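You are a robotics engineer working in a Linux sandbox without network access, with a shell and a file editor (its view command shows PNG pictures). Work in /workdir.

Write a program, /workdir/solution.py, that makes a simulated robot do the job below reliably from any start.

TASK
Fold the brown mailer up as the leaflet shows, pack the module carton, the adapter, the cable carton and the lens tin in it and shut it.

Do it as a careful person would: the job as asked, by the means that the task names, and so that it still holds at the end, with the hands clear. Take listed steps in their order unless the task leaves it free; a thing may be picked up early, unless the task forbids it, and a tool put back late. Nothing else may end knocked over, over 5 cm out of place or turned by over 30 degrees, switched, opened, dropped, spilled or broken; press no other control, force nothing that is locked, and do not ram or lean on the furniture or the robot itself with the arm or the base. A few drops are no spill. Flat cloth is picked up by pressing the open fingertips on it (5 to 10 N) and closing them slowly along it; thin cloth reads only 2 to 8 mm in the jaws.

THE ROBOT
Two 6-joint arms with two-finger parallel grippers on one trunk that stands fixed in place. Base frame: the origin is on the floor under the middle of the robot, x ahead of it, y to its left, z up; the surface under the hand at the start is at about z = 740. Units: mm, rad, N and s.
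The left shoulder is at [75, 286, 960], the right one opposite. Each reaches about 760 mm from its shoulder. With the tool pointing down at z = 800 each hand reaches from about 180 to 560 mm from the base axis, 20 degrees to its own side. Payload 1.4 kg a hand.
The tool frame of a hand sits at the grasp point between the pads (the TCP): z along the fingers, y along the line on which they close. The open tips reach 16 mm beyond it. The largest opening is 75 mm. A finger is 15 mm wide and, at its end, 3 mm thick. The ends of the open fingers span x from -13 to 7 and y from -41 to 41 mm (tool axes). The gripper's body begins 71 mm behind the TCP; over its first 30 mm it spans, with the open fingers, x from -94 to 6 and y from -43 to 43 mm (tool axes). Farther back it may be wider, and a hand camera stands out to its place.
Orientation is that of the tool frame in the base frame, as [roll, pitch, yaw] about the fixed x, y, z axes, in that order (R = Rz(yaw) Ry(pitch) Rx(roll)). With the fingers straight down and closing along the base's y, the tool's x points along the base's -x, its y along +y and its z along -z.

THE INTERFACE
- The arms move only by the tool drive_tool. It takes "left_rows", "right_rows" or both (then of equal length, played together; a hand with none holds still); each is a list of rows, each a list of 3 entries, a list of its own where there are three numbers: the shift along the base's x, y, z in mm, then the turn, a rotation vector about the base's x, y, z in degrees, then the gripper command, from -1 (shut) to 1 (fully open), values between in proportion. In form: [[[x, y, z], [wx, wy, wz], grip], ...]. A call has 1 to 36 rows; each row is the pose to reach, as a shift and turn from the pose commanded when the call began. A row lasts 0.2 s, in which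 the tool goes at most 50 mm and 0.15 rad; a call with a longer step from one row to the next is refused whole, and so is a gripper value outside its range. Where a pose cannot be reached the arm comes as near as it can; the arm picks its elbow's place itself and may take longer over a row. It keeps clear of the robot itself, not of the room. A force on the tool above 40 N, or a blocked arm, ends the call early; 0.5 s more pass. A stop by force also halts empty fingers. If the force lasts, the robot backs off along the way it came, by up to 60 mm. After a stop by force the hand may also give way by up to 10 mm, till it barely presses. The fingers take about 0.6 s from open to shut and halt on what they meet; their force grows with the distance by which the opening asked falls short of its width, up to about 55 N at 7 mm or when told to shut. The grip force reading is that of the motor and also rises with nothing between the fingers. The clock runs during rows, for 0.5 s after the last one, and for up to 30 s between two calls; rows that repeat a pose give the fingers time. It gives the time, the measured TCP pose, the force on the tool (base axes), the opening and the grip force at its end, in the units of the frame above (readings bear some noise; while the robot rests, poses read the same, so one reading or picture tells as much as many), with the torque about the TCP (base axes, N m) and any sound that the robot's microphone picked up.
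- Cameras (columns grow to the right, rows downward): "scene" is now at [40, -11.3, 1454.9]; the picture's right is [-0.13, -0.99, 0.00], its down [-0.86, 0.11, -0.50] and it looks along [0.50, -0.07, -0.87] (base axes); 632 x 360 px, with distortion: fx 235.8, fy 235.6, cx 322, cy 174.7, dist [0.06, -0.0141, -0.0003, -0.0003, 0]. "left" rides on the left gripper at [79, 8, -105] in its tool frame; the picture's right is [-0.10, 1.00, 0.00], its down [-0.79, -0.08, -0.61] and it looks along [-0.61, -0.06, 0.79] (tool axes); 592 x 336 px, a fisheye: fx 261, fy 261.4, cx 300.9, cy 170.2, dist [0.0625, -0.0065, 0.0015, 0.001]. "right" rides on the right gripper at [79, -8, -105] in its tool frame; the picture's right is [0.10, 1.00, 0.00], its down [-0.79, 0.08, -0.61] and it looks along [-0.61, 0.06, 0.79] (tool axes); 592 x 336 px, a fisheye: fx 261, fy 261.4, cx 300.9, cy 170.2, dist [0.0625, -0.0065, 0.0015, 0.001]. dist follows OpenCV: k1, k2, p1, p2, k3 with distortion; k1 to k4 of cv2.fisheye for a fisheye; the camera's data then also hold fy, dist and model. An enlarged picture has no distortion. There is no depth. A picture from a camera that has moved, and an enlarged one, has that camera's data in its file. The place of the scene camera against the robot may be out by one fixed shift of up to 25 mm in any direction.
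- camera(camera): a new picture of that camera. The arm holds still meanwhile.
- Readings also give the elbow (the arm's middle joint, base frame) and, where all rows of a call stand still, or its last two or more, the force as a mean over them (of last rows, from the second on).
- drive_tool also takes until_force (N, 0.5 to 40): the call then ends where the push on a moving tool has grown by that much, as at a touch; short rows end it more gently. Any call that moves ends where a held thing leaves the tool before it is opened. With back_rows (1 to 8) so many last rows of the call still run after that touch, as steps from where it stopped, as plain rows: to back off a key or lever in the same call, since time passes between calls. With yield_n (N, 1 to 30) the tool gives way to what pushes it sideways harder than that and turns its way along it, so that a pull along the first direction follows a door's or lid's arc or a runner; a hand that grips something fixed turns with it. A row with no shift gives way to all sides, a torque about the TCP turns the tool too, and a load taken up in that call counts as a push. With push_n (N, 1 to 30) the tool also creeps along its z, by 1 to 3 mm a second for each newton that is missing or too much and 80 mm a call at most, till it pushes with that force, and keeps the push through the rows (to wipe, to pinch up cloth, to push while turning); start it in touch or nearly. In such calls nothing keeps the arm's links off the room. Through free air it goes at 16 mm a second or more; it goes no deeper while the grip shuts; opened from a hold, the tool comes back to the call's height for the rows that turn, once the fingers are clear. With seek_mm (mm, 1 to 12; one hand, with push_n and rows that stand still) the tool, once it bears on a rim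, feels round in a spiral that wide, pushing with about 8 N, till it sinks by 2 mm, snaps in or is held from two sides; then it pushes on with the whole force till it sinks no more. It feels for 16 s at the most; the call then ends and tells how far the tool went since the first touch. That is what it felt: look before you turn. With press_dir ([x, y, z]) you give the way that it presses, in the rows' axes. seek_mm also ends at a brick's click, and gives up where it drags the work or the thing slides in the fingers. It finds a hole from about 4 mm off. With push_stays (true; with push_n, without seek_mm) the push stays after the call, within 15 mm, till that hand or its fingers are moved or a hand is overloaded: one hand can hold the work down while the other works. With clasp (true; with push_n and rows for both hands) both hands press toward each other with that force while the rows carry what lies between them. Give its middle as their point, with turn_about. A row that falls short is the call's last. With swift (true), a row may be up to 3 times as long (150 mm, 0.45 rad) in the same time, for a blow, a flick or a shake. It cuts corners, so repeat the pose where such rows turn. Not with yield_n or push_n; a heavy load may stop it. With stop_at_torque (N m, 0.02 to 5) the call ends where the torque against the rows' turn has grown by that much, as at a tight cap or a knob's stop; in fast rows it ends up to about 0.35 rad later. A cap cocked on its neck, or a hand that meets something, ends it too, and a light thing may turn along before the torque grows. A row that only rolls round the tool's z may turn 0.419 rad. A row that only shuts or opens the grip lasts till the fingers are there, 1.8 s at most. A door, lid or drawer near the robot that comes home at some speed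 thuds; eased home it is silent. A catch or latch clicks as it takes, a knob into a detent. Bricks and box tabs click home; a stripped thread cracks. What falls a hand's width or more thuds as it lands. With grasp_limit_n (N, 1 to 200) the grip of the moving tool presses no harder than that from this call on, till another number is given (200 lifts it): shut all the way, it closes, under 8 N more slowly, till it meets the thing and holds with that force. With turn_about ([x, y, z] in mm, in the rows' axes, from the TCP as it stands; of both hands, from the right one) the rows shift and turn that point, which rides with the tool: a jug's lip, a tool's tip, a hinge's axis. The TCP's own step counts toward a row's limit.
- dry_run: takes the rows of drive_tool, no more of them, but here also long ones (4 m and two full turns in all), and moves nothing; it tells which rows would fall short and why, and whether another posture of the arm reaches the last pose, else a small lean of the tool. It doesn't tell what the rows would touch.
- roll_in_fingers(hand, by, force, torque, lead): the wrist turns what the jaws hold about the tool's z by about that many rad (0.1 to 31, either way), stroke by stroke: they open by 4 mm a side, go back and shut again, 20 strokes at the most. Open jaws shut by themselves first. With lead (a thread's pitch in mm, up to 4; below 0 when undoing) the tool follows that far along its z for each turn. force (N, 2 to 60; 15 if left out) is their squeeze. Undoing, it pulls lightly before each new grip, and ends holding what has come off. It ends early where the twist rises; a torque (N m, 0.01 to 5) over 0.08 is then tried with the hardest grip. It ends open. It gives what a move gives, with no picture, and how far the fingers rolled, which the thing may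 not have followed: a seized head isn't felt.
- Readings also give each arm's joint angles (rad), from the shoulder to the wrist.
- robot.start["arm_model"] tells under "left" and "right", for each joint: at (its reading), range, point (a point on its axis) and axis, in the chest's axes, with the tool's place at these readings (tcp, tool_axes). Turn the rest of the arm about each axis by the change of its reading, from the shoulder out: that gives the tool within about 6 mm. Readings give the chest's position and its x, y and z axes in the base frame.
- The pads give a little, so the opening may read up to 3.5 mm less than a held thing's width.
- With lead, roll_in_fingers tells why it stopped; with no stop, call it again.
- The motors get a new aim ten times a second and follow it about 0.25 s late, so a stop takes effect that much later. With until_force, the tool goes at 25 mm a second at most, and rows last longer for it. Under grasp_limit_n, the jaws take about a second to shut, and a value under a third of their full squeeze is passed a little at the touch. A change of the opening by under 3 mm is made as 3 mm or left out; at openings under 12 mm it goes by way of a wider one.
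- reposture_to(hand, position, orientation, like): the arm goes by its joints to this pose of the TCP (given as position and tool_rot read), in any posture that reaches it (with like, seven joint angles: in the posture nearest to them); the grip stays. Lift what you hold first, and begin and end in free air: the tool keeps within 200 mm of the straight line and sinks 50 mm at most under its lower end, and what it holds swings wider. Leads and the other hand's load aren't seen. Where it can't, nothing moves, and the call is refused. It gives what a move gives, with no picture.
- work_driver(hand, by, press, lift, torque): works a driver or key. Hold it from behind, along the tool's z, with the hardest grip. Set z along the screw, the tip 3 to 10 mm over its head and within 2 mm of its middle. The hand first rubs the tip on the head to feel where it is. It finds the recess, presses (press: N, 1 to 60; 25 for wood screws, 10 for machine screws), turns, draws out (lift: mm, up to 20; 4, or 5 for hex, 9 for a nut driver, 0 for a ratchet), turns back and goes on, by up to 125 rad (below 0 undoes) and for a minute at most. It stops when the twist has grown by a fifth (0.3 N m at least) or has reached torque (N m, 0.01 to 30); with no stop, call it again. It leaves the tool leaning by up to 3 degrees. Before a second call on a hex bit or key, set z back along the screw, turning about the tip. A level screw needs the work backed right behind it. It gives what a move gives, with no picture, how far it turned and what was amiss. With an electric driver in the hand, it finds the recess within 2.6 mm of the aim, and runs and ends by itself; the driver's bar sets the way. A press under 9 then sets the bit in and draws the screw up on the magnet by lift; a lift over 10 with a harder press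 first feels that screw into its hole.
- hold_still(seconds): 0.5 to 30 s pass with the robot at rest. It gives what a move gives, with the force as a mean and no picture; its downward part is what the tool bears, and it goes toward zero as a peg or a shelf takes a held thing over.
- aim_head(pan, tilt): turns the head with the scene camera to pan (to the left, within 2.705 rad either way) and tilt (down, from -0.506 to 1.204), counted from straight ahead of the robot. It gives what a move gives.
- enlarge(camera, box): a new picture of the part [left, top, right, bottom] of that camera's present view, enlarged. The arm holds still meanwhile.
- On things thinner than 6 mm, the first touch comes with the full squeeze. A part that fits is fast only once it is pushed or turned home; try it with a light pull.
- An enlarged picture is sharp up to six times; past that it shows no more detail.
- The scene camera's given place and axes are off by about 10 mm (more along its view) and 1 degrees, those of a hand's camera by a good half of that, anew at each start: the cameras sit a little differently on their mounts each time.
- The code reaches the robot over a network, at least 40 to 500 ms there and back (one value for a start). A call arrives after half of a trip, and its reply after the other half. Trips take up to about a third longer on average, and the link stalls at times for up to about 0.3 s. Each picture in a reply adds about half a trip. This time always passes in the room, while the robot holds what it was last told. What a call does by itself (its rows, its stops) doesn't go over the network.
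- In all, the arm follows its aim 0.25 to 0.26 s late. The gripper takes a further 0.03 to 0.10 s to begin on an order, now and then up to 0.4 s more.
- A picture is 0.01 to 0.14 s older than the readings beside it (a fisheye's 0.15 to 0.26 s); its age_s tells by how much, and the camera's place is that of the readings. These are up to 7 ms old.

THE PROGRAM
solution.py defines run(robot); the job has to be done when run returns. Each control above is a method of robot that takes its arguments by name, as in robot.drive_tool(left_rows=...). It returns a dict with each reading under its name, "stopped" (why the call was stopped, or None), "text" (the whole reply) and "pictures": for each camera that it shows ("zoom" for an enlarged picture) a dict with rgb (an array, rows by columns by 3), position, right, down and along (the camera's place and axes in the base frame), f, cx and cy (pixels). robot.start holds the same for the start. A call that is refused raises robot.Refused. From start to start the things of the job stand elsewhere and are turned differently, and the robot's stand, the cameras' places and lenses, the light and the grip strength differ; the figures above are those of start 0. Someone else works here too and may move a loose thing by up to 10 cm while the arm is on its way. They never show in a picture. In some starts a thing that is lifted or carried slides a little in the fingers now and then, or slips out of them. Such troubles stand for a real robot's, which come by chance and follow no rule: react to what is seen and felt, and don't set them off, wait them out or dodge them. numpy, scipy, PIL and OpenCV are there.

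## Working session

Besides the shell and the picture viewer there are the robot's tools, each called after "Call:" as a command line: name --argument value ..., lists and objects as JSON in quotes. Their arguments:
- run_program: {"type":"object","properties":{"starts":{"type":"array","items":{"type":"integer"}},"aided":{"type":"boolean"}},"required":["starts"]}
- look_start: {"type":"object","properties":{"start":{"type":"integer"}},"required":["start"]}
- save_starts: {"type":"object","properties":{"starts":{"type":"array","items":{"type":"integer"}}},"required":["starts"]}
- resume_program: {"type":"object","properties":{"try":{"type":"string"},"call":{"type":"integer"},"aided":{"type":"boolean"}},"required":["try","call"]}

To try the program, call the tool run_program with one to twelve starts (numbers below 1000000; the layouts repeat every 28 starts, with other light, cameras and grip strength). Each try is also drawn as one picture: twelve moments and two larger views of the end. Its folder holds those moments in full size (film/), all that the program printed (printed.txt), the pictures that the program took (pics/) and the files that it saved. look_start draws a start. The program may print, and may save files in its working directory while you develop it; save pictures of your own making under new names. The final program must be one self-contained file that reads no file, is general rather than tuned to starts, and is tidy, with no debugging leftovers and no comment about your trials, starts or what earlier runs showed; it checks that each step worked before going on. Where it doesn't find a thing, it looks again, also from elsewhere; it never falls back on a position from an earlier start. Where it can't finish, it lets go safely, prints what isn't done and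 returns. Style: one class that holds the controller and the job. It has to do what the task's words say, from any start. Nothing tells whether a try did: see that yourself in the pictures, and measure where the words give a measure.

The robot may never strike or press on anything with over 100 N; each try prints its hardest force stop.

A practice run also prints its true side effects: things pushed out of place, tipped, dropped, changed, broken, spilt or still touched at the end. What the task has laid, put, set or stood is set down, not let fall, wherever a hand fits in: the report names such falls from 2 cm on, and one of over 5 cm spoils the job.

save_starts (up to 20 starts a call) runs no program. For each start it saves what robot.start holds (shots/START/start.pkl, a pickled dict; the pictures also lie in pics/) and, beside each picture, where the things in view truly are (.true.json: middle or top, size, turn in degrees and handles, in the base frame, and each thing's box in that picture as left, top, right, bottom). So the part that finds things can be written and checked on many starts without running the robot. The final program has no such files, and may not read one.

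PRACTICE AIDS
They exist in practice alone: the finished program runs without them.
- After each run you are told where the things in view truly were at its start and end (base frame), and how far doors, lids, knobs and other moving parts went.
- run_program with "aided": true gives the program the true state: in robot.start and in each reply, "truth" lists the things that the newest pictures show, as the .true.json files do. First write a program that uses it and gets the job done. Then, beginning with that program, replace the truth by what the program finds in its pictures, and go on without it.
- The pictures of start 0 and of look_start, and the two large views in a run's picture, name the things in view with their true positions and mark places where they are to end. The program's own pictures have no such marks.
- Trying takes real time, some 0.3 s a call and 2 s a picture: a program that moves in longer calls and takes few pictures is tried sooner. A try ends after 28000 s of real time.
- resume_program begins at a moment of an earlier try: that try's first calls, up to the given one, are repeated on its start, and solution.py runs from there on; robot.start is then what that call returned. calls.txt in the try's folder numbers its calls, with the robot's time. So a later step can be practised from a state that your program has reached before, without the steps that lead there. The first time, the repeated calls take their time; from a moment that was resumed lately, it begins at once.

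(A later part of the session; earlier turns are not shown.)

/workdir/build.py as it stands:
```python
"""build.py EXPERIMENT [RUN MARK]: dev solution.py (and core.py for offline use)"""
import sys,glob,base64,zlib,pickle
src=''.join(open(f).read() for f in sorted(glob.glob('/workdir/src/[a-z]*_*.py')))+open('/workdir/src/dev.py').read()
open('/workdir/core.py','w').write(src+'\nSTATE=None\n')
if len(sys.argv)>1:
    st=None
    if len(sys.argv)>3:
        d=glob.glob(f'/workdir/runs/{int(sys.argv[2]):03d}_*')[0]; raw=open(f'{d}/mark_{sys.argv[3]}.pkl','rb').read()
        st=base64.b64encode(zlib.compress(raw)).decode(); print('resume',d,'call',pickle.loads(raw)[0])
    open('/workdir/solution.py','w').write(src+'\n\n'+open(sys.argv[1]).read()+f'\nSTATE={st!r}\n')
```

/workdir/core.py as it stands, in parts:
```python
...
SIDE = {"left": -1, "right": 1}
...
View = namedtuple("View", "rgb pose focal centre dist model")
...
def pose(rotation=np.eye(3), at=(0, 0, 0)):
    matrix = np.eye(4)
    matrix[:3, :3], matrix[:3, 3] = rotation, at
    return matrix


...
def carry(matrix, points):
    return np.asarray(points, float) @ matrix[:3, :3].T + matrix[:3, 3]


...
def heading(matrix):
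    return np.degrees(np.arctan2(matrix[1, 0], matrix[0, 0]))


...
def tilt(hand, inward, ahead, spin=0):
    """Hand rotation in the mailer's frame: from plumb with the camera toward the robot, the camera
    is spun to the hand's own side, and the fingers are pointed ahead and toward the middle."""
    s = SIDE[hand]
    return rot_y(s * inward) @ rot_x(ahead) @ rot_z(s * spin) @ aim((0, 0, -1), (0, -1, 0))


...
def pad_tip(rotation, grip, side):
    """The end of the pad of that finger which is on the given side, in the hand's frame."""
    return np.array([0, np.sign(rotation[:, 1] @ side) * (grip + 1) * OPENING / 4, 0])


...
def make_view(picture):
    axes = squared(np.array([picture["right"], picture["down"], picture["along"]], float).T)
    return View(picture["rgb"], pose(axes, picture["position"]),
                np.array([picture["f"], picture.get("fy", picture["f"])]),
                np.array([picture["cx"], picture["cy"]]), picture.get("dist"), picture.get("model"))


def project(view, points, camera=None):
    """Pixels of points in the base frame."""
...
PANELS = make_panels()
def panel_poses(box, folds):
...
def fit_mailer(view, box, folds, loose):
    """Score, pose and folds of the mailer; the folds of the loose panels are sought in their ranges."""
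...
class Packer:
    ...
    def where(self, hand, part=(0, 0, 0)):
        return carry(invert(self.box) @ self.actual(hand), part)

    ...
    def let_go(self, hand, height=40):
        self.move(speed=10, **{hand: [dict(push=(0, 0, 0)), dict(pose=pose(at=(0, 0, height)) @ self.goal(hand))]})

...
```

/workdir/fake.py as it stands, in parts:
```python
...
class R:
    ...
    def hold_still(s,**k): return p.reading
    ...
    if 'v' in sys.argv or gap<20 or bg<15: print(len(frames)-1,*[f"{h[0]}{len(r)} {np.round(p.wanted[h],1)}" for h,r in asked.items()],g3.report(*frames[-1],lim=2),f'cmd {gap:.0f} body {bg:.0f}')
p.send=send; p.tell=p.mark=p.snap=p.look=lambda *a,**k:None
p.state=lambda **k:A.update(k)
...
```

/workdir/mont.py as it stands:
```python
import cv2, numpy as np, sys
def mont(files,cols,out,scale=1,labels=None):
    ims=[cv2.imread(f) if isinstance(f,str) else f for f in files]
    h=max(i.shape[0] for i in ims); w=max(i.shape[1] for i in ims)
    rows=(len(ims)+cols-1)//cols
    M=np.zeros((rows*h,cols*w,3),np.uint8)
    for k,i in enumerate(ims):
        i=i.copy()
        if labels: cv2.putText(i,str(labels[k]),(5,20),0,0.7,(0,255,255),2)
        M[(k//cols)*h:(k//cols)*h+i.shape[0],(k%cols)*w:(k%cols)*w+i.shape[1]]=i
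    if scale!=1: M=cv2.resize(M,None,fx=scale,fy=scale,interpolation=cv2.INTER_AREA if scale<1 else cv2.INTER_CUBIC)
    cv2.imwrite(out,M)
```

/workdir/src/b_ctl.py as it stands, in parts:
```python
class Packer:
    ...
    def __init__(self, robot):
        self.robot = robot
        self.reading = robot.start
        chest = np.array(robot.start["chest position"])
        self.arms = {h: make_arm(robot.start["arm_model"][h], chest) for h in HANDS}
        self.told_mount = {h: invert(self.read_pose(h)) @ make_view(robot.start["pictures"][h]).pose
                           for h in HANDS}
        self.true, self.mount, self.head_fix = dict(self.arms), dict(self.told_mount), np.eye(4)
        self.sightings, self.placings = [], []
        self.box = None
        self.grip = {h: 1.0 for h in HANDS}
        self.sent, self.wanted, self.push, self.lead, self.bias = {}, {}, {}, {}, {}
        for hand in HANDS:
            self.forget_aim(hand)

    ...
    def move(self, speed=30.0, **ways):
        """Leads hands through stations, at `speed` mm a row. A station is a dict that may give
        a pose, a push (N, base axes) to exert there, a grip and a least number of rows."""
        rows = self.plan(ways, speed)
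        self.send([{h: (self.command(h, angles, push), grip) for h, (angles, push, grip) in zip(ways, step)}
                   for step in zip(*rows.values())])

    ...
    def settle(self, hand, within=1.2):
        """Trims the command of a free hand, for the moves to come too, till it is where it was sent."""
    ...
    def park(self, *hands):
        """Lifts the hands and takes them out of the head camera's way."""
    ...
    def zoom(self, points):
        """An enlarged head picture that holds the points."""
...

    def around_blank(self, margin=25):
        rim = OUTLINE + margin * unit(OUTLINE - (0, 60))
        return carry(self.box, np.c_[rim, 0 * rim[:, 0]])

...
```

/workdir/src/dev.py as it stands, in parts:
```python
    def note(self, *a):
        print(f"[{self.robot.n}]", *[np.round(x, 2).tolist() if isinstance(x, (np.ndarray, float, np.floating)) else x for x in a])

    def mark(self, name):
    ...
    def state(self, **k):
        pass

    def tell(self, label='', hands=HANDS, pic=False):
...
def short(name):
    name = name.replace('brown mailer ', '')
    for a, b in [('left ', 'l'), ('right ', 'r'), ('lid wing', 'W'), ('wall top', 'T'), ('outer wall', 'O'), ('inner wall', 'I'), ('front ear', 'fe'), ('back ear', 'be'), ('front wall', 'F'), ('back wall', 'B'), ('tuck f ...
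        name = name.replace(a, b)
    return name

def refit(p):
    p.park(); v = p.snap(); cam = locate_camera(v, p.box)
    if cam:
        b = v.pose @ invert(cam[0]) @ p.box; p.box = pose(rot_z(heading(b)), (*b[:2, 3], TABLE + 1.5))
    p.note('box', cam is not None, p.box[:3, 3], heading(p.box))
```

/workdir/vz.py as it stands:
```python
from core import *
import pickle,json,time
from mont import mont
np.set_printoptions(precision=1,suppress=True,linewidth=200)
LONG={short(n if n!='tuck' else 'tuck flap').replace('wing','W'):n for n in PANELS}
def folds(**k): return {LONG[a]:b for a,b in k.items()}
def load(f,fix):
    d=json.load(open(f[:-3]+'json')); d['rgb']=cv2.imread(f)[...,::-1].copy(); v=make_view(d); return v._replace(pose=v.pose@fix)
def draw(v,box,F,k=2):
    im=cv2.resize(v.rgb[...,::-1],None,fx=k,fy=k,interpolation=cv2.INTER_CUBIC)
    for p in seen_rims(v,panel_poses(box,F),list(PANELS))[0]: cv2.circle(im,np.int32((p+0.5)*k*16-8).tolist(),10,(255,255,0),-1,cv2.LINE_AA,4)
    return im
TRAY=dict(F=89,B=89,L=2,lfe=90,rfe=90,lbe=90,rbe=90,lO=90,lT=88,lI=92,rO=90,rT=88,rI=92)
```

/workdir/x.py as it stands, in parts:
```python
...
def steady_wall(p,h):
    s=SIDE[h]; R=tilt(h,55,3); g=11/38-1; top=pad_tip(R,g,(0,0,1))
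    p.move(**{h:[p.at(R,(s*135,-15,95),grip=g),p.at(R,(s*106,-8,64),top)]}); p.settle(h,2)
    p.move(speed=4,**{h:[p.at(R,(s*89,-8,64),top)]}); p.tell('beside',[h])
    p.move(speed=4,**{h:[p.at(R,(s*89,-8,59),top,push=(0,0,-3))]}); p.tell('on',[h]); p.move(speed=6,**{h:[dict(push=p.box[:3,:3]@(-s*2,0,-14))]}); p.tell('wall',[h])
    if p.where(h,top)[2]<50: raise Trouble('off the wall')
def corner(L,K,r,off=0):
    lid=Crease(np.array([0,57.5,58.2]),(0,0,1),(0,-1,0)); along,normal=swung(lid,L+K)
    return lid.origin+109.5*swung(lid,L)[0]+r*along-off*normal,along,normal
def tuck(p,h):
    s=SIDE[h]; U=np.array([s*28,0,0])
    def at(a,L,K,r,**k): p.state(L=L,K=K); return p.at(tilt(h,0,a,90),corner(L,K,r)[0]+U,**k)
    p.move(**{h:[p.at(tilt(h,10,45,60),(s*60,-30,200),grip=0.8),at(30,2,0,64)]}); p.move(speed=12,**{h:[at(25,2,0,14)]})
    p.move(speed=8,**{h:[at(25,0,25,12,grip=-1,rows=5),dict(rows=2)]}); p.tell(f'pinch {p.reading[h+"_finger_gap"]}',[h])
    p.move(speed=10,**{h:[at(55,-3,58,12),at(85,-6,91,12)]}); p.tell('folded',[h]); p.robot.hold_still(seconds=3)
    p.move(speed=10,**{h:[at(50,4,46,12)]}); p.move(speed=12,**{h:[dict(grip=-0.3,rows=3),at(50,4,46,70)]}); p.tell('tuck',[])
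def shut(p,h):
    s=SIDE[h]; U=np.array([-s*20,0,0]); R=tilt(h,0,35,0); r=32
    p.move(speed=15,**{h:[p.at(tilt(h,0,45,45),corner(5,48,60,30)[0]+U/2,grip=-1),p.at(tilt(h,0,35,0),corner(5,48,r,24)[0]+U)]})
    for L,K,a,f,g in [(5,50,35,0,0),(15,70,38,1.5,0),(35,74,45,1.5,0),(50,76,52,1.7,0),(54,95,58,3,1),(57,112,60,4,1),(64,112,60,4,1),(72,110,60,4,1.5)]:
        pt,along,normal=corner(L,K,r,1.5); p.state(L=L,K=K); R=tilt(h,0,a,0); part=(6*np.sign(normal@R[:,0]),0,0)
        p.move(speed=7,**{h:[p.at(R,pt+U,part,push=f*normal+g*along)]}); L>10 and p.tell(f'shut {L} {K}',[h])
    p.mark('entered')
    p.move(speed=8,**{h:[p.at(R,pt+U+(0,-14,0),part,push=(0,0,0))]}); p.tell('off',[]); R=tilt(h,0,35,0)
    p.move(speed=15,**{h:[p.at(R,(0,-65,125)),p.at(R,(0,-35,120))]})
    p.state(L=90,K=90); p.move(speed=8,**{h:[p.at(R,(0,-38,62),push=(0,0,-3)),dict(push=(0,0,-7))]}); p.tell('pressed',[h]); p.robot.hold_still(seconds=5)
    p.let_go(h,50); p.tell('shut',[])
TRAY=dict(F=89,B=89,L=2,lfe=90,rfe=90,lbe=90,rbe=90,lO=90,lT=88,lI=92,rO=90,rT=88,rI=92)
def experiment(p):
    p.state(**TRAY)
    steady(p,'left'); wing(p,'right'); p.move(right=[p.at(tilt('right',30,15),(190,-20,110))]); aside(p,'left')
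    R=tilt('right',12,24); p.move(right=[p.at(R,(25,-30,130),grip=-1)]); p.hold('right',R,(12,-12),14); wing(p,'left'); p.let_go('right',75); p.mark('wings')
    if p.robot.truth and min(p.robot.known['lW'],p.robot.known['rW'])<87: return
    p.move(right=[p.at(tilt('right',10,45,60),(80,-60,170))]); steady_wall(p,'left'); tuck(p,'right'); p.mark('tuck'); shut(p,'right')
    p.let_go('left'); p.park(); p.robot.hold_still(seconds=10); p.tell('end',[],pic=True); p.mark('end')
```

View /workdir/tmp/a.png

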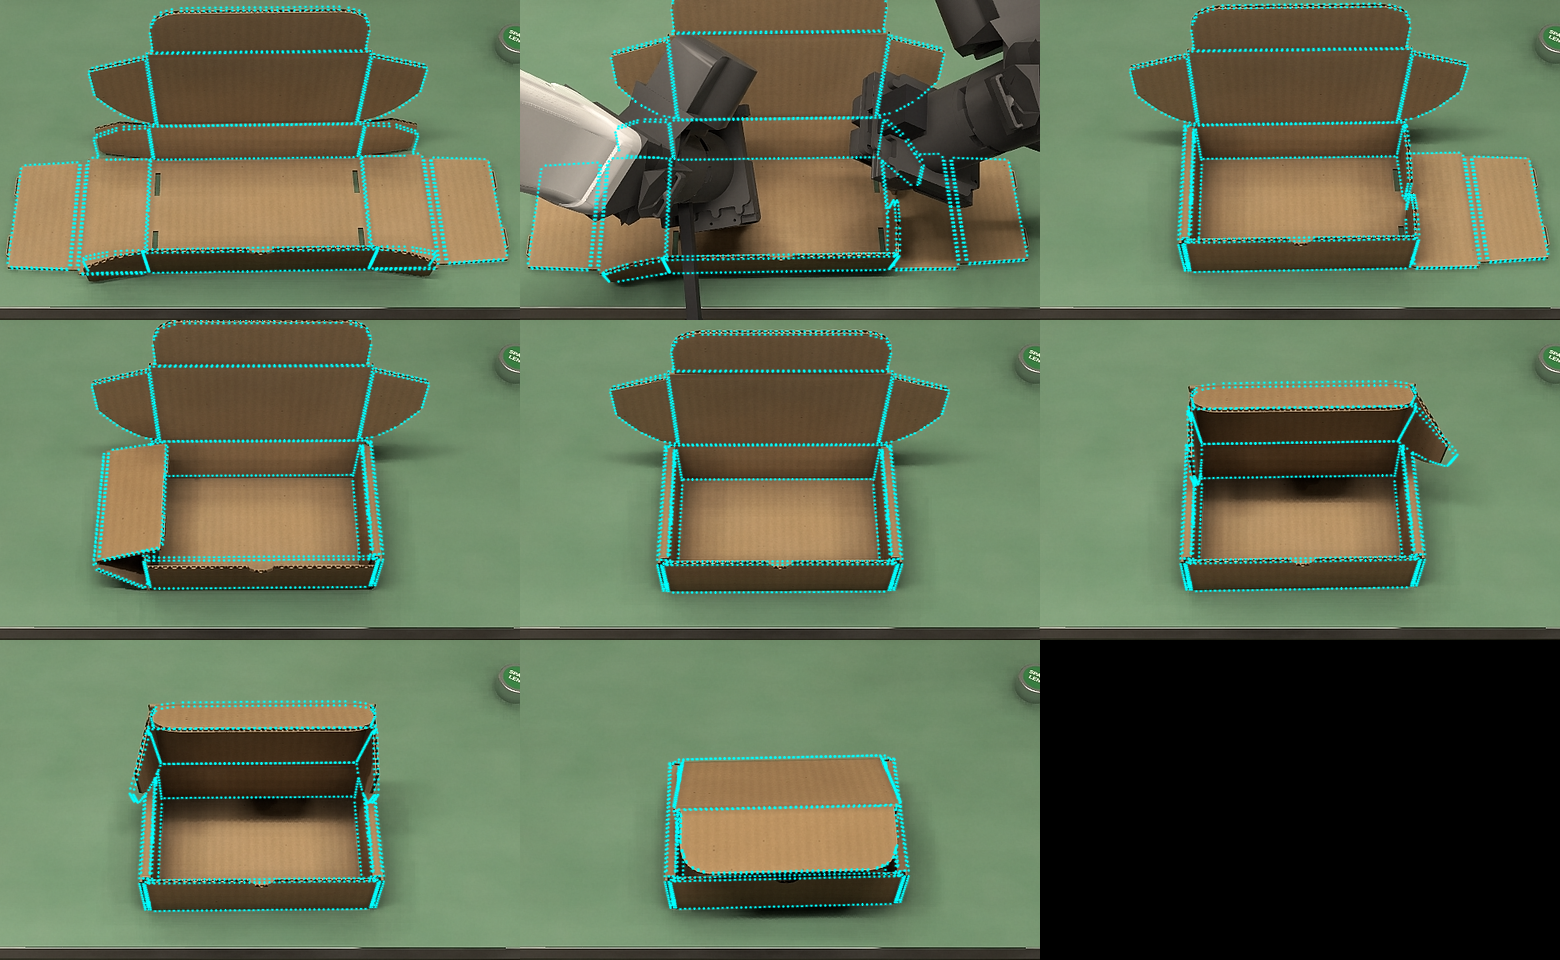

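```bash
cd /workdir && python3 - <<'EOF'
b=open('build.py').read()
b=b.replace("        st=base64","""        n,m=pickle.loads(raw)
        if 'true' not in m: m.update(pickle.load(open('/workdir/tmp/cal4.pkl','rb')))
        m.setdefault('folds',{}); raw=pickle.dumps((n,m))
        st=base64""")
open('build.py','w').write(b)
b=open('src/b_ctl.py').read()
b=b.replace("        self.box = None\n","        self.box, self.folds = None, {}\n")
b=b.replace('''    def around_blank(''','''    def inspect(self, loose):
        """Measures where the mailer stands and how far the loose panels are folded."""
        poses = panel_poses(self.box, self.folds)
        corners = np.vstack([carry(poses[name], panel.corners) for name, panel in PANELS.items()])
        view = self.zoom(np.vstack([corners - (35, 35, 0), corners + (35, 35, 0)]))
        score, self.box, self.folds = fit_mailer(view, self.box, self.folds, loose)
        self.note('inspect', round(score), self.box[:2, 3], heading(self.box), ' '.join(f"{short(n)}={self.folds[n]:.0f}/{self.robot.known.get(short(n), -99):.0f}" for n in loose))

    def around_blank(''')
open('src/b_ctl.py','w').write(b)
d=open('src/dev.py').read()
d=d.replace("('lid wing', 'W'),","('lid wing', 'W'), ('wing', 'W'),").replace("('tuck flap', 'K'),","('tuck flap', 'K'), ('tuck', 'K'),")
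d=d[:d.index('def refit')]+'''LONG = {short(n): n for n in PANELS}
def folds(**k): return {LONG[a]: b for a, b in k.items()}
'''
open('src/dev.py','w').write(d)
f=open('fake.py').read()
f=f.replace("p.tell=p.mark=p.snap=p.look=","p.tell=p.mark=p.snap=p.look=p.inspect=")
open('fake.py','w').write(f)
x=open('tmp/x_051.py').read()
x=x[:x.index('def shut(p,h):')]+'''def shut(p,h):
    s=SIDE[h]; U=np.array([s*10,0,0]); ahead=np.array([0,1,0])
    def st(L,K,r,a,gap,f=0,g=0,far=0,off=1.5,**k):
        pt,along,normal=corner(L,K,r,off); p.state(L=L,K=K); R=tilt(h,0,a,90); grip=gap/38-1
        lidn=corner(L,0,0)[2]
        return p.at(R,pt+U,pad_tip(R,grip,-ahead)*(1+3/gap*(L+K<90+a)),push=f*normal+g*along+far*lidn,grip=grip,**k)
    def both(L,K,r,d,f,far):
        near=corner(L,K,r,1.5)[0]; q=corner(L,0,-d,1.5)[0]-near
        return st(L,K,r,np.degrees(np.arctan2(q[2],q[1])),np.linalg.norm(q),f,0,far)
    L0,K0=p.folds['lid'],p.folds['tuck']
    p.move(speed=15,**{h:[st(L0,K0,55,30,66,off=35),st(L0,K0,41,25,66,off=12)]}); p.settle(h,1.5); p.tell('above',[h])
    for w in [(L0,K0,41,25,66,0.3),(12,65,41,22,66,1.8,-0.3),(25,80,41,20,66,3,-0.3),(40,88,41,20,66,3.5)]:
        p.move(speed=7,**{h:[st(*w)]}); p.tell(f'near {w[0]:.0f} {w[1]:.0f}',[h])
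    for w in [(48,98,41,52,3.5,1),(54,106,41,52,3.5,1.8),(60,108,40,52,3.5,2),(64,108,38,52,3.3,2.5)]:
        p.move(speed=5,**{h:[both(*w)]}); p.tell(f'both {w[0]} {w[1]}',[h])
    p.mark('entered')
    for L,a,f in [(67,12,3),(78,5,4),(90,0,5),(90,0,8)]:
        pt,_,normal=corner(L,0,-48,1.5); R=tilt(h,0,a,90); p.state(L=L,K=96)
        p.move(speed=5,**{h:[p.at(R,pt+U,pad_tip(R,0.95,ahead),push=f*normal,grip=0.95,rows=4)]}); p.tell(f'press {L}',[h])
    p.robot.hold_still(seconds=5)
    p.let_go(h,50); p.tell('shut',[])
TRAY=dict(F=89,B=89,L=2,lfe=90,rfe=90,lbe=90,rbe=90,lO=90,lT=88,lI=92,rO=90,rT=88,rI=92)
def experiment(p):
    p.state(**TRAY,lW=95,rW=95); p.folds=folds(**TRAY,lW=95,rW=95,K=0)
    p.park(); p.inspect(folds(L=(-20,40),lW=(50,130),rW=(50,130)))
    p.move(right=[p.at(tilt('right',10,45,60),(80,-60,170))]); steady_wall(p,'left'); tuck(p,'right'); p.folds['tuck']=45
    p.move(right=[p.at(tilt('right',10,45,60),(140,-60,200))]); B=p.box; p.inspect(folds(L=(-20,40),K=(0,90))); p.mark('tuck')
    shut(p,'right')
    p.let_go('left'); p.park(); p.robot.hold_still(seconds=10); p.folds.update(folds(L=88,K=90)); p.inspect(folds(L=(30,92),K=(0,110))); p.tell('end',[]); p.mark('end')
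'''
open('x.py','w').write(x)
EOF
python3 build.py x.py 50 wings && python3 fake.py v pic:12,15,17,19,21,23 | cut -c1-200
```

```text
resume /workdir/runs/050_start4 call 249
0 l12 [-0.4 -0.   1.9  1.4  1.6 -0.4] r12 [-0.4 -0.1  1.9  1.3  1.6 -0.5]  l: r: hands 530 cmd 531 body 112
1 r12 [ 0.8 -0.   2.3  0.3  2.  -0.3]  l: r: hands 348 cmd 346 body 108
2 l14 [0.1 0.8 1.8 0.3 0.6 0.3]  l: r: hands 204 cmd 201 body 97
3 l5 [0.2 0.8 1.8 0.3 0.7 0.4]  l:lO=-1.5(z-1) lT=-0.3(z-3)  r: hands 191 cmd 189 body 97
4 l3 [0.2 0.8 1.8 0.3 0.7 0.4]  l:lfe=1.9(z-0) lO=-1.4(z-1) lT=0.7(z-2) lI=1.1(z0)  r: hands 194 cmd 198 body 95
5 l4 [0.2 0.8 1.8 0.3 0.7 0.4]  l:lfe=1.9(z0) lO=-1.5(z-1) lT=0.7(z-2) lI=1.1(z0)  r: hands 194 cmd 221 body 92
6 r10 [ 0.7  0.6  1.2  1.   1.9 -1. ]  l:lfe=1.9(z0) lO=-1.5(z-1) lT=0.7(z-2) lI=1.1(z0)  r: hands 145 cmd 163 body 92
7 r5 [ 0.7  0.6  1.2  1.   1.8 -1. ]  l:lfe=1.9(z0) lO=-1.5(z-1) lT=0.7(z-2) lI=1.1(z0)  r: hands 110 cmd 152 body 92
8 r7 [ 0.7  0.6  1.2  1.   1.8 -1. ]  l:lfe=1.9(z0) lO=-1.5(z-1) lT=0.7(z-2) lI=1.1(z0)  r:K=-1.5(z0)  hands 119 cmd 154 body 92
9 r10 [ 0.9  0.7  2.2 -1.1  2.5 -1.5]  l:lfe=1.9(z0) lO=-1.5(z-1) lT=0.7(z-2) lI=1.1(z0)  r:K=-1.4(z-30)  hands 66 cmd 86 body 88
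10 r6 [ 0.8  0.4  1.8  0.3  2.2 -1. ]  l:lfe=1.9(z0) lO=-1.5(z-1) lT=0.7(z-2) lI=1.1(z0)  r:K=-1.5(z-12)  hands 98 cmd 139 body 92
11 r8 [ 0.9  0.3  1.9  0.4  2.2 -0.9]  l:lfe=1.9(z0) lO=-1.5(z-1) lT=0.7(z-2) lI=1.1(z0)  r: hands 131 cmd 158 body 92
12 r7 [ 0.7 -0.2  2.3  0.3  1.9 -0.5]  l:lfe=1.9(z0) lO=-1.5(z-1) lT=0.7(z-2) lI=1.1(z0)  r: hands 249 cmd 279 body 92
13 r15 [ 0.7  0.8  0.9  1.2  1.9 -0.9]  l:lfe=1.9(z0) lO=-1.5(z-1) lT=0.7(z-2) lI=1.1(z0)  r: hands 130 cmd 144 body 90
14 r2 [ 0.7  0.7  1.   1.2  1.9 -0.9]  l:lfe=1.9(z0) lO=-1.5(z-1) lT=0.7(z-2) lI=1.1(z0)  r:K=-1.5(z0)  hands 123 cmd 140 body 92
15 r6 [ 0.8  0.7  1.1  1.1  1.8 -0.9]  l:lfe=1.9(z0) lO=-1.5(z-1) lT=0.7(z-2) lI=1.1(z0)  r:K=-1.4(z0)  hands 111 cmd 137 body 92
16 r6 [ 0.8  0.6  1.3  1.   1.8 -0.9]  l:lfe=1.9(z0) lO=-1.5(z-1) lT=0.7(z-2) lI=1.1(z0)  r:K=-1.2(z0)  hands 97 cmd 130 body 92
17 r6 [ 0.8  0.6  1.5  0.9  1.8 -0.8]  l:lfe=1.9(z0) lO=-1.5(z-1) lT=0.7(z-2) lI=1.1(z0)  r:K=-0.8(z0)  hands 86 cmd 115 body 92
18 r7 [ 0.7  0.9  1.   1.3  1.6 -0.9]  l:lfe=1.9(z0) lO=-1.5(z-1) lT=0.7(z-2) lI=1.1(z0)  r:L=-1.1(z0) K=-0.3(z0)  hands 59 cmd 98 body 77
19 r3 [ 0.8  0.8  1.3  1.   1.7 -0.9]  l:lfe=1.9(z0) lO=-1.5(z-1) lT=0.7(z-2) lI=1.1(z0) lW=1.7(z-0)  r:L=-1.0(z0) K=-0.1(z-0)  hands 57 cmd 91 body 90
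20 r2 [ 0.8  0.7  1.5  0.8  1.7 -0.8]  l:lfe=1.9(z0) lO=-1.5(z-1) lT=0.7(z-2) lI=1.1(z0) lW=1.2(z-0)  r:L=-1.0(z0) K=-0.1(z0)  hands 54 cmd 86 body 92
21 r2 [ 0.8  0.7  1.5  0.8  1.8 -0.8]  l:lfe=1.9(z0) lO=-1.5(z-1) lT=0.7(z-2) lI=1.1(z0) lW=0.8(z-0)  r:L=-1.0(z0) K=-0.0(z0)  hands 53 cmd 84 body 92
22 r5 [ 0.8  0.7  1.5  0.8  1.7 -0.8]  l:lfe=1.9(z0) lO=-1.5(z-1) lT=0.7(z-2) lI=1.1(z0) lW=0.5(z-0)  r:L=-1.1(z0)  hands 53 cmd 76 body 92
23 r4 [ 0.8  0.8  1.4  1.   1.6 -0.8]  l:lfe=1.9(z0) lO=-1.5(z-1) lT=0.7(z-2) lI=1.1(z0) lW=-0.6(z-0)  r:L=-1.1(z0)  hands 51 cmd 72 body 87
24 r4 [ 0.8  0.8  1.3  1.   1.6 -0.9]  l:L=0.1(z-0) lfe=1.9(z0) lO=-1.5(z-1) lT=0.7(z-2) lI=1.1(z0) lW=0.0(z0)  r:L=-1.1(z0)  hands 46 cmd 65 body 80
25 r4 [ 0.8  0.8  1.3  1.   1.6 -0.9]  l:L=0.1(z-0) lfe=1.9(z0) lO=-1.5(z-1) lT=0.7(z-2) lI=1.1(z0) lW=0.0(z0)  r:L=-1.0(z0)  hands 47 cmd 61 body 79
26 r7 [ 0.8  0.8  1.2  1.2  1.6 -0.9]  l:L=0.1(z-0) lfe=1.9(z0) lO=-1.5(z-1) lT=0.7(z-2) lI=1.1(z0) lW=0.0(z0)  r: hands 66 cmd 112 body 89
27 l7 [0.2 0.7 1.8 0.4 0.7 0.4]  l: r: hands 52 cmd 50 body 89
28 l15 [-0.4 -0.   1.9  1.4  1.6 -0.4] r15 [-0.4 -0.1  1.9  1.3  1.6 -0.5]  l: r: hands 530 cmd 530 body 107
ok 29
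```

```bash
cd /workdir && sed -i 's/(s\*89,-8,64)/(s*92,-8,64)/; s/(s\*89,-8,59)/(s*92,-8,59)/' x.py && python3 build.py x.py 50 wings
```

```text
resume /workdir/runs/050_start4 call 249
```

Call:
resume_program --try "runs/050_start4" --call 249 --aided true

```text
start 4: the program ran to its end; ended at 621 s after 38 calls; force stops 0; side effects: none; picture: runs/053_start4/film.png
truly, at the start (base frame, mm): brown mailer middle [469.0, -13.0, 741.0], turned -95.0 degrees; module carton middle [560.0, 412.0, 752.0], turned -91.0 degrees; brown mailer inside top [473.0, -14.0, 743.0], turned -95.0 degrees; adapter middle [460.0, 298.0, 749.0], turned -128.0 degrees; cable carton middle [516.0, -383.0, 748.0], turned 75.0 degrees; lens tin middle [606.0, -279.0, 750.0], turned -121.0 degrees; brown mailer left front ear middle [395.0, 113.0, 741.0], turned to -0.0 degrees (shut 90.0, open 0.0); brown mailer left inner wall middle [486.0, 177.0, 741.0], turned to 0.0 degrees (shut 90.0, open 0.0); brown mailer left wall top middle [483.0, 146.0, 741.0], turned to 0.0 degrees (shut 90.0, open 0.0); brown mailer left outer wall middle [480.0, 114.0, 741.0], turned to -0.0 degrees (shut 90.0, open 0.0); brown mailer front wall middle [384.0, -6.0, 741.0], turned to 0.0 degrees (shut 90.0, open 0.0); brown mailer left back ear middle [563.0, 98.0, 741.0], turned to 0.0 degrees (shut 90.0, open 0.0); brown mailer back wall middle [554.0, -21.0, 741.0], turned to -0.0 degrees (shut 90.0, open 0.0); brown mailer right front ear middle [374.0, -125.0, 741.0], turned to -0.0 degrees (shut 90.0, open 0.0); brown mailer left lid wing middle [648.0, 79.0, 741.0], turned to 0.0 degrees (shut 90.0, open 0.0); brown mailer right inner wall middle [451.0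, -204.0, 741.0], turned to 0.0 degrees (shut 90.0, open 0.0)
truly, at the end (base frame, mm): brown mailer middle [420.0, -17.0, 741.0], turned -89.0 degrees; module carton middle [560.0, 412.0, 752.0], turned -91.0 degrees; brown mailer inside top [424.0, -17.0, 743.0], turned -89.0 degrees; adapter middle [460.0, 298.0, 749.0], turned -128.0 degrees; cable carton middle [516.0, -383.0, 748.0], turned 75.0 degrees; lens tin middle [606.0, -279.0, 750.0], turned -121.0 degrees; power lead middle [455.0, 507.0, 742.0]; power lead middle [455.0, 602.0, 742.0]; brown mailer right wall top middle [421.0, -113.0, 800.0], turned to 88.4 degrees (shut 90.0, open 0.0); brown mailer right lid wing middle [419.0, -101.0, 817.0], turned to 99.7 degrees (shut 90.0, open 0.0); brown mailer right front ear middle [389.0, -113.0, 769.0], turned to 89.5 degrees (shut 90.0, open 0.0); brown mailer right outer wall middle [421.0, -116.0, 771.0], turned to 89.5 degrees (shut 90.0, open 0.0); brown mailer right inner wall middle [421.0, -109.0, 771.0], turned to 90.9 degrees (shut 90.0, open 0.0); power plug middle [569.0, 483.0, 746.0], turned -90.0 degrees; brown mailer left wall top middle [419.0, 78.0, 799.0], turned to 91.5 degrees (shut 90.0, open 0.0); brown mailer left lid wing middle [417.0, 68.0, 816.0], turned to 95.3 degrees (shut 90.0, open 0.0)
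truly, parts that move: brown mailer left front ear turns from 90 (shut) to 0 (open) degrees: -0 at the start, -0 to 90.1 on the way, 89.5 at the end; brown mailer left inner wall turns from 90 (shut) to 0 (open) degrees: 0 at the start, 0 to 95.4 on the way, 88.8 at the end; brown mailer left wall top turns from 90 (shut) to 0 (open) degrees: 0 at the start, 0 to 91.5 on the way, 91.5 at the end; brown mailer left outer wall turns from 90 (shut) to 0 (open) degrees: -0 at the start, -0 to 90.5 on the way, 89.6 at the end; brown mailer front wall turns from 90 (shut) to 0 (open) degrees: 0 at the start, 0 to 90 on the way, 90 at the end; brown mailer left back ear turns from 90 (shut) to 0 (open) degrees: 0 at the start, 0 to 0 on the way, 0 at the end; brown mailer back wall turns from 90 (shut) to 0 (open) degrees: -0 at the start, -0 to 91.3 on the way, 91.3 at the end; brown mailer right front ear turns from 90 (shut) to 0 (open) degrees: -0 at the start, -0 to 89.5 on the way, 89.5 at the end
[251] inspect 901 [426.77, -15.15] -89.61 L=2/-99 lW=96/-99 rW=97/100
[257] beside:  | l at[-96,-12,57] err[-1,-4,-2] F[-1,4,-2]
[258] on:  | l at[-96,-12,54] err[-1,-4,-1] F[1,-2,6]
[259] wall: lI=89 lT=91 | l at[-96,-12,51] err[-1,-4,-3] F[-4,-4,16]
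[262] pinch 2.2: K=18 L=5 box[419,-16,741] -89 t0 | r at[29,48,175] err[1,-5,-4] F[1,-1,1]
[263] folded: K=87 L=-1 box[419,-16,742] -89 t0 | r at[28,56,168] err[0,-1,0] F[4,-4,4]
[266] tuck: B=90 F=90 K=43 L=6 lI=89 lO=90 lT=91 lW=95 lfe=90 rW=100 box[419,-16,741] -89 t0
[268] inspect 869 [428.0, -16.17] -89.49 L=8/6 K=43/43
MARK tuck call 268 clock 568.7
[269] above:  box[420,-17,741] -89 t0 | r at[10,50,217] err[0,-1,0] F[-2,1,2]
[270] near 8 43: K=48 | r at[10,45,209] err[0,1,0] F[-2,3,2]
[271] near 12 65: K=65 L=12 | r at[10,25,189] err[0,-2,0] F[0,1,2]
[272] near 25 80: B=91 K=86 L=20 | r at[10,7,160] err[0,3,0] F[-4,4,4]
[273] near 40 88: K=94 L=34 | r at[11,-10,133] err[1,5,4] F[-1,1,3]
[274] both 48 98: K=96 L=46 | r at[10,-18,100] err[0,-1,2] F[4,-6,2]
[275] both 54 106: K=107 L=53 | r at[11,-18,90] err[1,0,1] F[-6,3,3]
[276] both 60 108: K=109 L=58 | r at[12,-18,82] err[2,1,0] F[-1,0,2]
[277] both 64 108: K=116 | r at[11,-15,78] err[1,6,2] F[-1,2,2]
MARK entered call 277 clock 588.9
[278] press 67: K=100 L=54 | r at[10,-24,79] err[0,11,3] F[0,4,2]
[279] press 78: L=50 | r at[9,-23,84] err[-1,17,15] F[3,-2,7]
[280] press 90: K=70 L=76 | r at[9,-31,68] err[-1,11,8] F[0,1,4]
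[281] press 90: K=54 L=85 | r at[9,-32,60] err[-2,9,0] F[-1,2,7]
[283] shut: F=90 K=55 L=52 lI=89 lO=90 lT=92 lW=95 lfe=90 rT=88 rW=100
[287] inspect 917 [427.81, -17.17] -89.62 L=35/52 K=103/55
[287] end: lT=92 lW=95 rI=91 rO=90 rT=88 rW=100 rfe=90
MARK end call 287 clock 609.7
real time 81 cpu 8
```

```bash
cd /workdir && python3 - <<'EOF'
x=open('x.py').read()
i=x.index("    for w in [(48,98"); j=x.index("    p.robot.hold_still(seconds=5)\n    p.let_go(h,50)")
x=x[:i]+'''    grip=53/38-1; far=pad_tip(tilt(h,0,0,90),grip,ahead)
    def lid(L,K,a,v,w): p.state(L=L,K=K); return p.at(tilt(h,0,a,90),corner(L,0,-46,1.5)[0]+U,far,push=(0,v,w),grip=grip,rows=4)
    def felt(): q=p.where(h,far)-(0,57.5,58.2); return np.degrees(np.arctan2(-q[1],q[2]))+1.3
    for w in [(48,98,7,2,-1.5),(55,105,14,1.5,-2.5),(62,107,20,1.2,-3.5),(68,104,20,1,-4)]:
        p.move(speed=5,**{h:[lid(*w)]}); p.tell(f'both {w[0]} felt {felt():.0f}',[h])
    for f in (5,6,7.5):
        if felt()>66: break
        p.move(speed=5,**{h:[lid(68,104,20,0.5,-f)]}); p.tell(f'more felt {felt():.0f}',[h])
    p.mark('entered')
    for w in [(74,99,13,-0.5,-5),(82,94,3,-0.5,-6),(90,90,-4,0,-8)]:
        p.move(speed=5,**{h:[lid(*w)]}); p.tell(f'press {w[0]} felt {felt():.0f}',[h])
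'''+x[j:]
i=x.index("    p.park(); p.inspect(folds(L=(-20,40),lW"); j=x.index("    shut(p,'right')")
x=x[:i]+"    p.folds.update(folds(L=7,K=43))\n"+x[j:]
x=x.replace("(40,88,41,20,66,3.5)]","(40,88,41,15,62,2.7)]").replace("(25,80,41,20,66,3,-0.3)","(25,80,41,20,66,2.6,-0.3)")
open('x.py','w').write(x)
EOF
python3 build.py x.py 53 tuck && python3 fake.py v | cut -c1-200 | sed 's/l:lfe.*lI=[0-9.]*([z0-9-]*)//' | head -16
```

```text
resume /workdir/runs/053_start4 call 268
0 r14 [ 0.7  0.7  1.   1.2  1.8 -0.9]  l:lO=-0.6(z0) lT=-0.9(z0) lI=0.6(z0)  r: hands 130 cmd 147 body 93
1 r2 [ 0.8  0.7  1.   1.1  1.9 -0.9]  l:lO=-0.6(z0) lT=-0.9(z0) lI=0.6(z0)  r:K=-1.5(z-4)  hands 124 cmd 143 body 93
2 r5 [ 0.8  0.7  1.1  1.1  1.8 -0.9]  l:lO=-0.6(z0) lT=-0.9(z0) lI=0.6(z0)  r:K=-1.4(z0)  hands 114 cmd 141 body 93
3 r6 [ 0.8  0.6  1.3  1.   1.8 -0.9]  l:lO=-0.6(z0) lT=-0.9(z0) lI=0.6(z0)  r:K=-1.2(z0)  hands 99 cmd 133 body 93
4 r6 [ 0.8  0.6  1.4  1.   1.7 -0.9]  l:lO=-0.6(z0) lT=-0.9(z0) lI=0.6(z0)  r:K=-0.8(z0)  hands 85 cmd 111 body 93
5 r6 [ 0.8  0.8  1.2  1.1  1.6 -0.9]  l:lO=-0.6(z0) lT=-0.9(z0) lI=0.6(z0)  r:L=-1.1(z0) K=-1.5(z-9)  hands 65 cmd 97 body 88
6 r4 [ 0.8  0.7  1.4  0.9  1.7 -0.9]  l:lO=-0.6(z0) lT=-0.9(z0) lI=0.6(z0)  r:L=-1.1(z0) K=-1.5(z0)  hands 61 cmd 91 body 93
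7 r4 [ 0.8  0.6  1.6  0.7  1.8 -0.8]  l:lO=-0.6(z0) lT=-0.9(z0) lI=0.6(z0)  r:L=-1.1(z0) K=-0.6(z0)  hands 57 cmd 82 body 93
8 r4 [ 0.8  0.6  1.6  0.7  1.8 -0.8]  l:lO=-0.6(z0) lT=-0.9(z0) lI=0.6(z0)  r:L=-1.1(z0) K=0.2(z0)  hands 56 cmd 75 body 93
9 r4 [ 0.8  0.7  1.5  0.8  1.7 -0.8]  l:lO=-0.6(z0) lT=-0.9(z0) lI=0.6(z0)  r:L=-1.1(z0)  hands 55 cmd 71 body 92
10 r4 [ 0.8  0.8  1.3  1.   1.6 -0.9]  l:lO=-0.6(z0) lT=-0.9(z0) lI=0.6(z0)  r:L=-1.1(z0)  hands 55 cmd 67 body 82
11 r4 [ 0.7  0.9  1.1  1.2  1.5 -0.9]  l:lO=-0.6(z0) lT=-0.9(z0) lI=0.6(z0)  r:L=-1.2(z0)  hands 49 cmd 61 body 71
12 r7 [ 0.7  0.9  1.   1.3  1.5 -0.9]  l:lO=-0.6(z0) lT=-0.9(z0) lI=0.6(z0)  r: hands 68 cmd 113 body 80
13 l7 [0.2 0.7 1.8 0.4 0.7 0.4]  l: r: hands 55 cmd 53 body 80
14 l16 [-0.4 -0.   1.9  1.4  1.6 -0.4] r16 [-0.4 -0.1  1.9  1.3  1.6 -0.5]  l: r: hands 530 cmd 528 body 108
ok 15
```

Call:
resume_program --try "runs/053_start4" --call 268 --aided true

```text
start 4: the program ran to its end; ended at 616 s after 18 calls; force stops 0; side effects: none; picture: runs/054_start4/film.png
truly, at the start (base frame, mm): brown mailer middle [469.0, -13.0, 741.0], turned -95.0 degrees; module carton middle [560.0, 412.0, 752.0], turned -91.0 degrees; brown mailer inside top [473.0, -14.0, 743.0], turned -95.0 degrees; adapter middle [460.0, 298.0, 749.0], turned -128.0 degrees; cable carton middle [516.0, -383.0, 748.0], turned 75.0 degrees; lens tin middle [606.0, -279.0, 750.0], turned -121.0 degrees; brown mailer left front ear middle [395.0, 113.0, 741.0], turned to -0.0 degrees (shut 90.0, open 0.0); brown mailer left inner wall middle [486.0, 177.0, 741.0], turned to 0.0 degrees (shut 90.0, open 0.0); brown mailer left wall top middle [483.0, 146.0, 741.0], turned to 0.0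 degrees (shut 90.0, open 0.0); brown mailer left outer wall middle [480.0, 114.0, 741.0], turned to -0.0 degrees (shut 90.0, open 0.0); brown mailer front wall middle [384.0, -6.0, 741.0], turned to 0.0 degrees (shut 90.0, open 0.0); brown mailer left back ear middle [563.0, 98.0, 741.0], turned to 0.0 degrees (shut 90.0, open 0.0); brown mailer back wall middle [554.0, -21.0, 741.0], turned to -0.0 degrees (shut 90.0, open 0.0); brown mailer right front ear middle [374.0, -125.0, 741.0], turned to -0.0 degrees (shut 90.0, open 0.0); brown mailer left lid wing middle [648.0, 79.0, 741.0], turned to 0.0 degrees (shut 90.0, open 0.0); brown mailer right inner wall middle [451.0, -204.0, 741.0], turned to 0.0 degrees (shut 90.0, open 0.0)
truly, at the end (base frame, mm): brown mailer middle [420.0, -17.0, 741.0], turned -89.0 degrees; module carton middle [560.0, 412.0, 752.0], turned -91.0 degrees; brown mailer inside top [424.0, -17.0, 743.0], turned -89.0 degrees; adapter middle [460.0, 298.0, 749.0], turned -128.0 degrees; cable carton middle [516.0, -383.0, 748.0], turned 75.0 degrees; lens tin middle [606.0, -279.0, 750.0], turned -121.0 degrees; power lead middle [455.0, 507.0, 742.0]; power lead middle [455.0, 602.0, 742.0]; brown mailer right wall top middle [421.0, -113.0, 800.0], turned to 88.4 degrees (shut 90.0, open 0.0); brown mailer right front ear middle [389.0, -113.0, 769.0], turned to 89.5 degrees (shut 90.0, open 0.0); brown mailer right outer wall middle [421.0, -116.0, 771.0], turned to 89.5 degrees (shut 90.0, open 0.0); brown mailer right inner wall middle [421.0, -109.0, 771.0], turned to 91.0 degrees (shut 90.0, open 0.0); brown mailer right lid wing middle [421.0, -101.0, 776.0], turned to 99.7 degrees (shut 90.0, open 0.0); power plug middle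 [569.0, 483.0, 746.0], turned -90.0 degrees; brown mailer left wall top middle [419.0, 78.0, 799.0], turned to 91.4 degrees (shut 90.0, open 0.0); brown mailer left front ear middle [387.0, 77.0, 769.0], turned to 89.5 degrees (shut 90.0, open 0.0)
truly, parts that move: brown mailer left front ear turns from 90 (shut) to 0 (open) degrees: -0 at the start, -0 to 90.1 on the way, 89.5 at the end; brown mailer left inner wall turns from 90 (shut) to 0 (open) degrees: 0 at the start, 0 to 95.4 on the way, 88.9 at the end; brown mailer left wall top turns from 90 (shut) to 0 (open) degrees: 0 at the start, 0 to 91.4 on the way, 91.4 at the end; brown mailer left outer wall turns from 90 (shut) to 0 (open) degrees: -0 at the start, -0 to 90.5 on the way, 89.6 at the end; brown mailer front wall turns from 90 (shut) to 0 (open) degrees: 0 at the start, 0 to 89.6 on the way, 89.4 at the end; brown mailer left back ear turns from 90 (shut) to 0 (open) degrees: 0 at the start, 0 to 0 on the way, 0 at the end; brown mailer back wall turns from 90 (shut) to 0 (open) degrees: -0 at the start, -0 to 91.3 on the way, 91.3 at the end; brown mailer right front ear turns from 90 (shut) to 0 (open) degrees: -0 at the start, -0 to 89.5 on the way, 89.5 at the end
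[269] above:  box[420,-16,741] -89 t0 | r at[11,51,216] err[1,-1,-1] F[5,-4,-3]
[270] near 7 43: K=46 | r at[10,45,209] err[0,0,0] F[5,-2,-2]
[271] near 12 65: K=66 L=12 box[420,-17,741] -89 t0 | r at[11,26,188] err[1,-1,-1] F[-2,2,1]
[272] near 25 80: B=91 K=85 L=20 | r at[10,8,161] err[0,4,1] F[-2,2,4]
[273] near 40 88: K=90 L=37 | r at[11,-13,128] err[1,3,2] F[1,0,4]
[274] both 48 felt 46: K=104 L=45 | r at[11,-17,103] err[1,-2,4] F[2,-5,1]
[275] both 55 felt 53: K=108 L=52 | r at[12,-20,92] err[1,-1,3] F[-6,3,3]
[276] both 62 felt 60: L=59 | r at[12,-23,83] err[2,0,3] F[-5,2,4]
[277] both 68 felt 68: K=104 L=65 | r at[11,-28,75] err[1,-2,1] F[5,-5,4]
MARK entered call 277 clock 586.0
[278] press 74 felt 81: K=99 L=79 | r at[11,-33,65] err[1,-4,-7] F[2,-3,2]
[279] press 82 felt 89: K=93 L=87 | r at[10,-35,60] err[0,-3,-7] F[2,-3,5]
[280] press 90 felt 94: K=88 L=92 | r at[10,-35,57] err[0,-2,-4] F[0,-2,6]
[282] shut: F=89 K=88 L=92 lI=89 lO=90 lT=91 lW=95 lfe=90 rT=88 rW=100
[286] inspect 1131 [427.51, -16.9] -89.36 L=92/92 K=84/88
[286] end: lT=91 lfe=90 rI=91 rO=90 rT=88 rW=100 rfe=90
MARK end call 286 clock 605.1
real time 42 cpu 4
```

```bash
cd /workdir && cp x.py tmp/x_054.py && f=$(ls runs/054_start4/pics/*zoom.png | tail -1) && python3 -c "
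from mont import mont
mont(['$f','shots/4/pics/000_scene.png'],2,'tmp/a.png')"; grep -c SOUND runs/054_start4/printed.txt
```

```text
0
```

View /workdir/tmp/a.png

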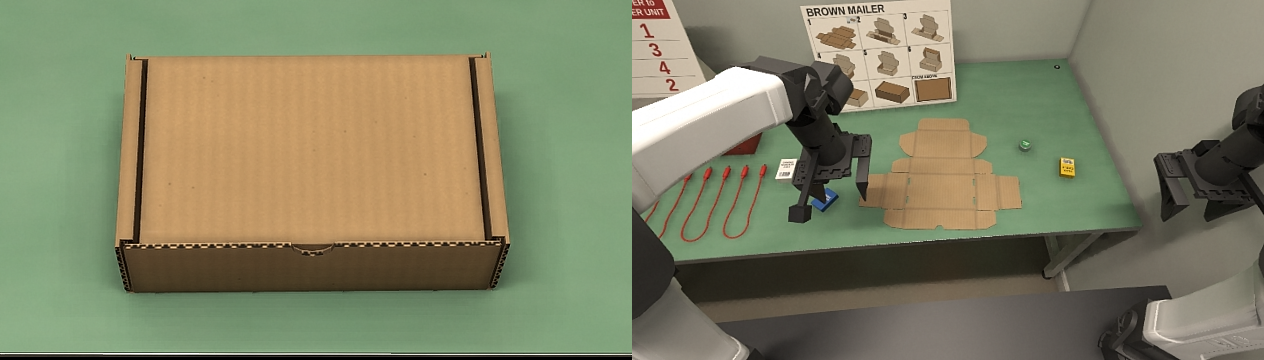

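```bash
cd /workdir && cat > t.py <<'EOF'
from vz import *
import glob
N=['module carton','adapter','cable carton','lens tin']; ims=[]
for s in (22,7,4):
    d=pickle.load(open(f'runs/052_start{s}/cal.pkl','rb'))
    T=json.load(open(f'shots/{s}/pics/000_scene.true.json')); T=T if isinstance(T,list) else T['things']
    for n in N:
        t=[x for x in T if x['name']==n][0]; c=np.array(t['centre']); best=None
        if s==4: print(t)
        for h,q,v,_ in d['views']:
            v=View(*v); px=project(v,c); dist=np.linalg.norm(v.pose[:3,3]-c)
            if 60<px[0]<530 and 60<px[1]<200 and (best is None or dist<best[0]): best=(dist,v,px)
        if best: x,y=best[2].astype(int); ims.append(cv2.resize(best[1].rgb[y-60:y+60,x-60:x+60,::-1],None,fx=1.3,fy=1.3))
        else: ims.append(np.zeros((156,156,3),np.uint8))
for s in range(0,28,3):
    v=make_view(pickle.load(open(f'shots/{s}/start.pkl','rb'))['pictures']['scene'])
    T=json.load(open(f'shots/{s}/pics/000_scene.true.json')); T=T if isinstance(T,list) else T['things']
    for n in N:
        x,y=project(v,np.array([x for x in T if x['name']==n][0]['centre'])).astype(int); ims.append(cv2.resize(v.rgb[y-22:y+22,x-22:x+22,::-1],(156,156),interpolation=cv2.INTER_CUBIC))
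mont(ims[:48],8,'tmp/a.png')
EOF
python3 t.py
```

```text
{'name': 'module carton', 'centre': [560.0, 412.0, 752.0], 'size': [42.0, 66.0, 24.0], 'yaw': -91.0, 'tilt': 0, 'foot_top_z': [740.0, 764.0], 'box': [143, 159, 165, 183]}
{'name': 'adapter', 'centre': [460.0, 298.0, 749.0], 'size': [40.0, 58.0, 18.0], 'yaw': -128.0, 'tilt': 0, 'foot_top_z': [740.0, 758.0], 'box': [179, 188, 207, 213]}
{'name': 'cable carton', 'centre': [516.0, -383.0, 748.0], 'size': [38.0, 58.0, 17.0], 'yaw': 75.0, 'tilt': 0, 'foot_top_z': [740.0, 757.0], 'box': [427, 157, 443, 179]}
{'name': 'lens tin', 'centre': [606.0, -279.0, 750.0], 'size': [38.0, 38.0, 20.0], 'yaw': -121.0, 'tilt': 0, 'foot_top_z': [740.0, 760.0], 'box': [387, 139, 400, 152]}
```

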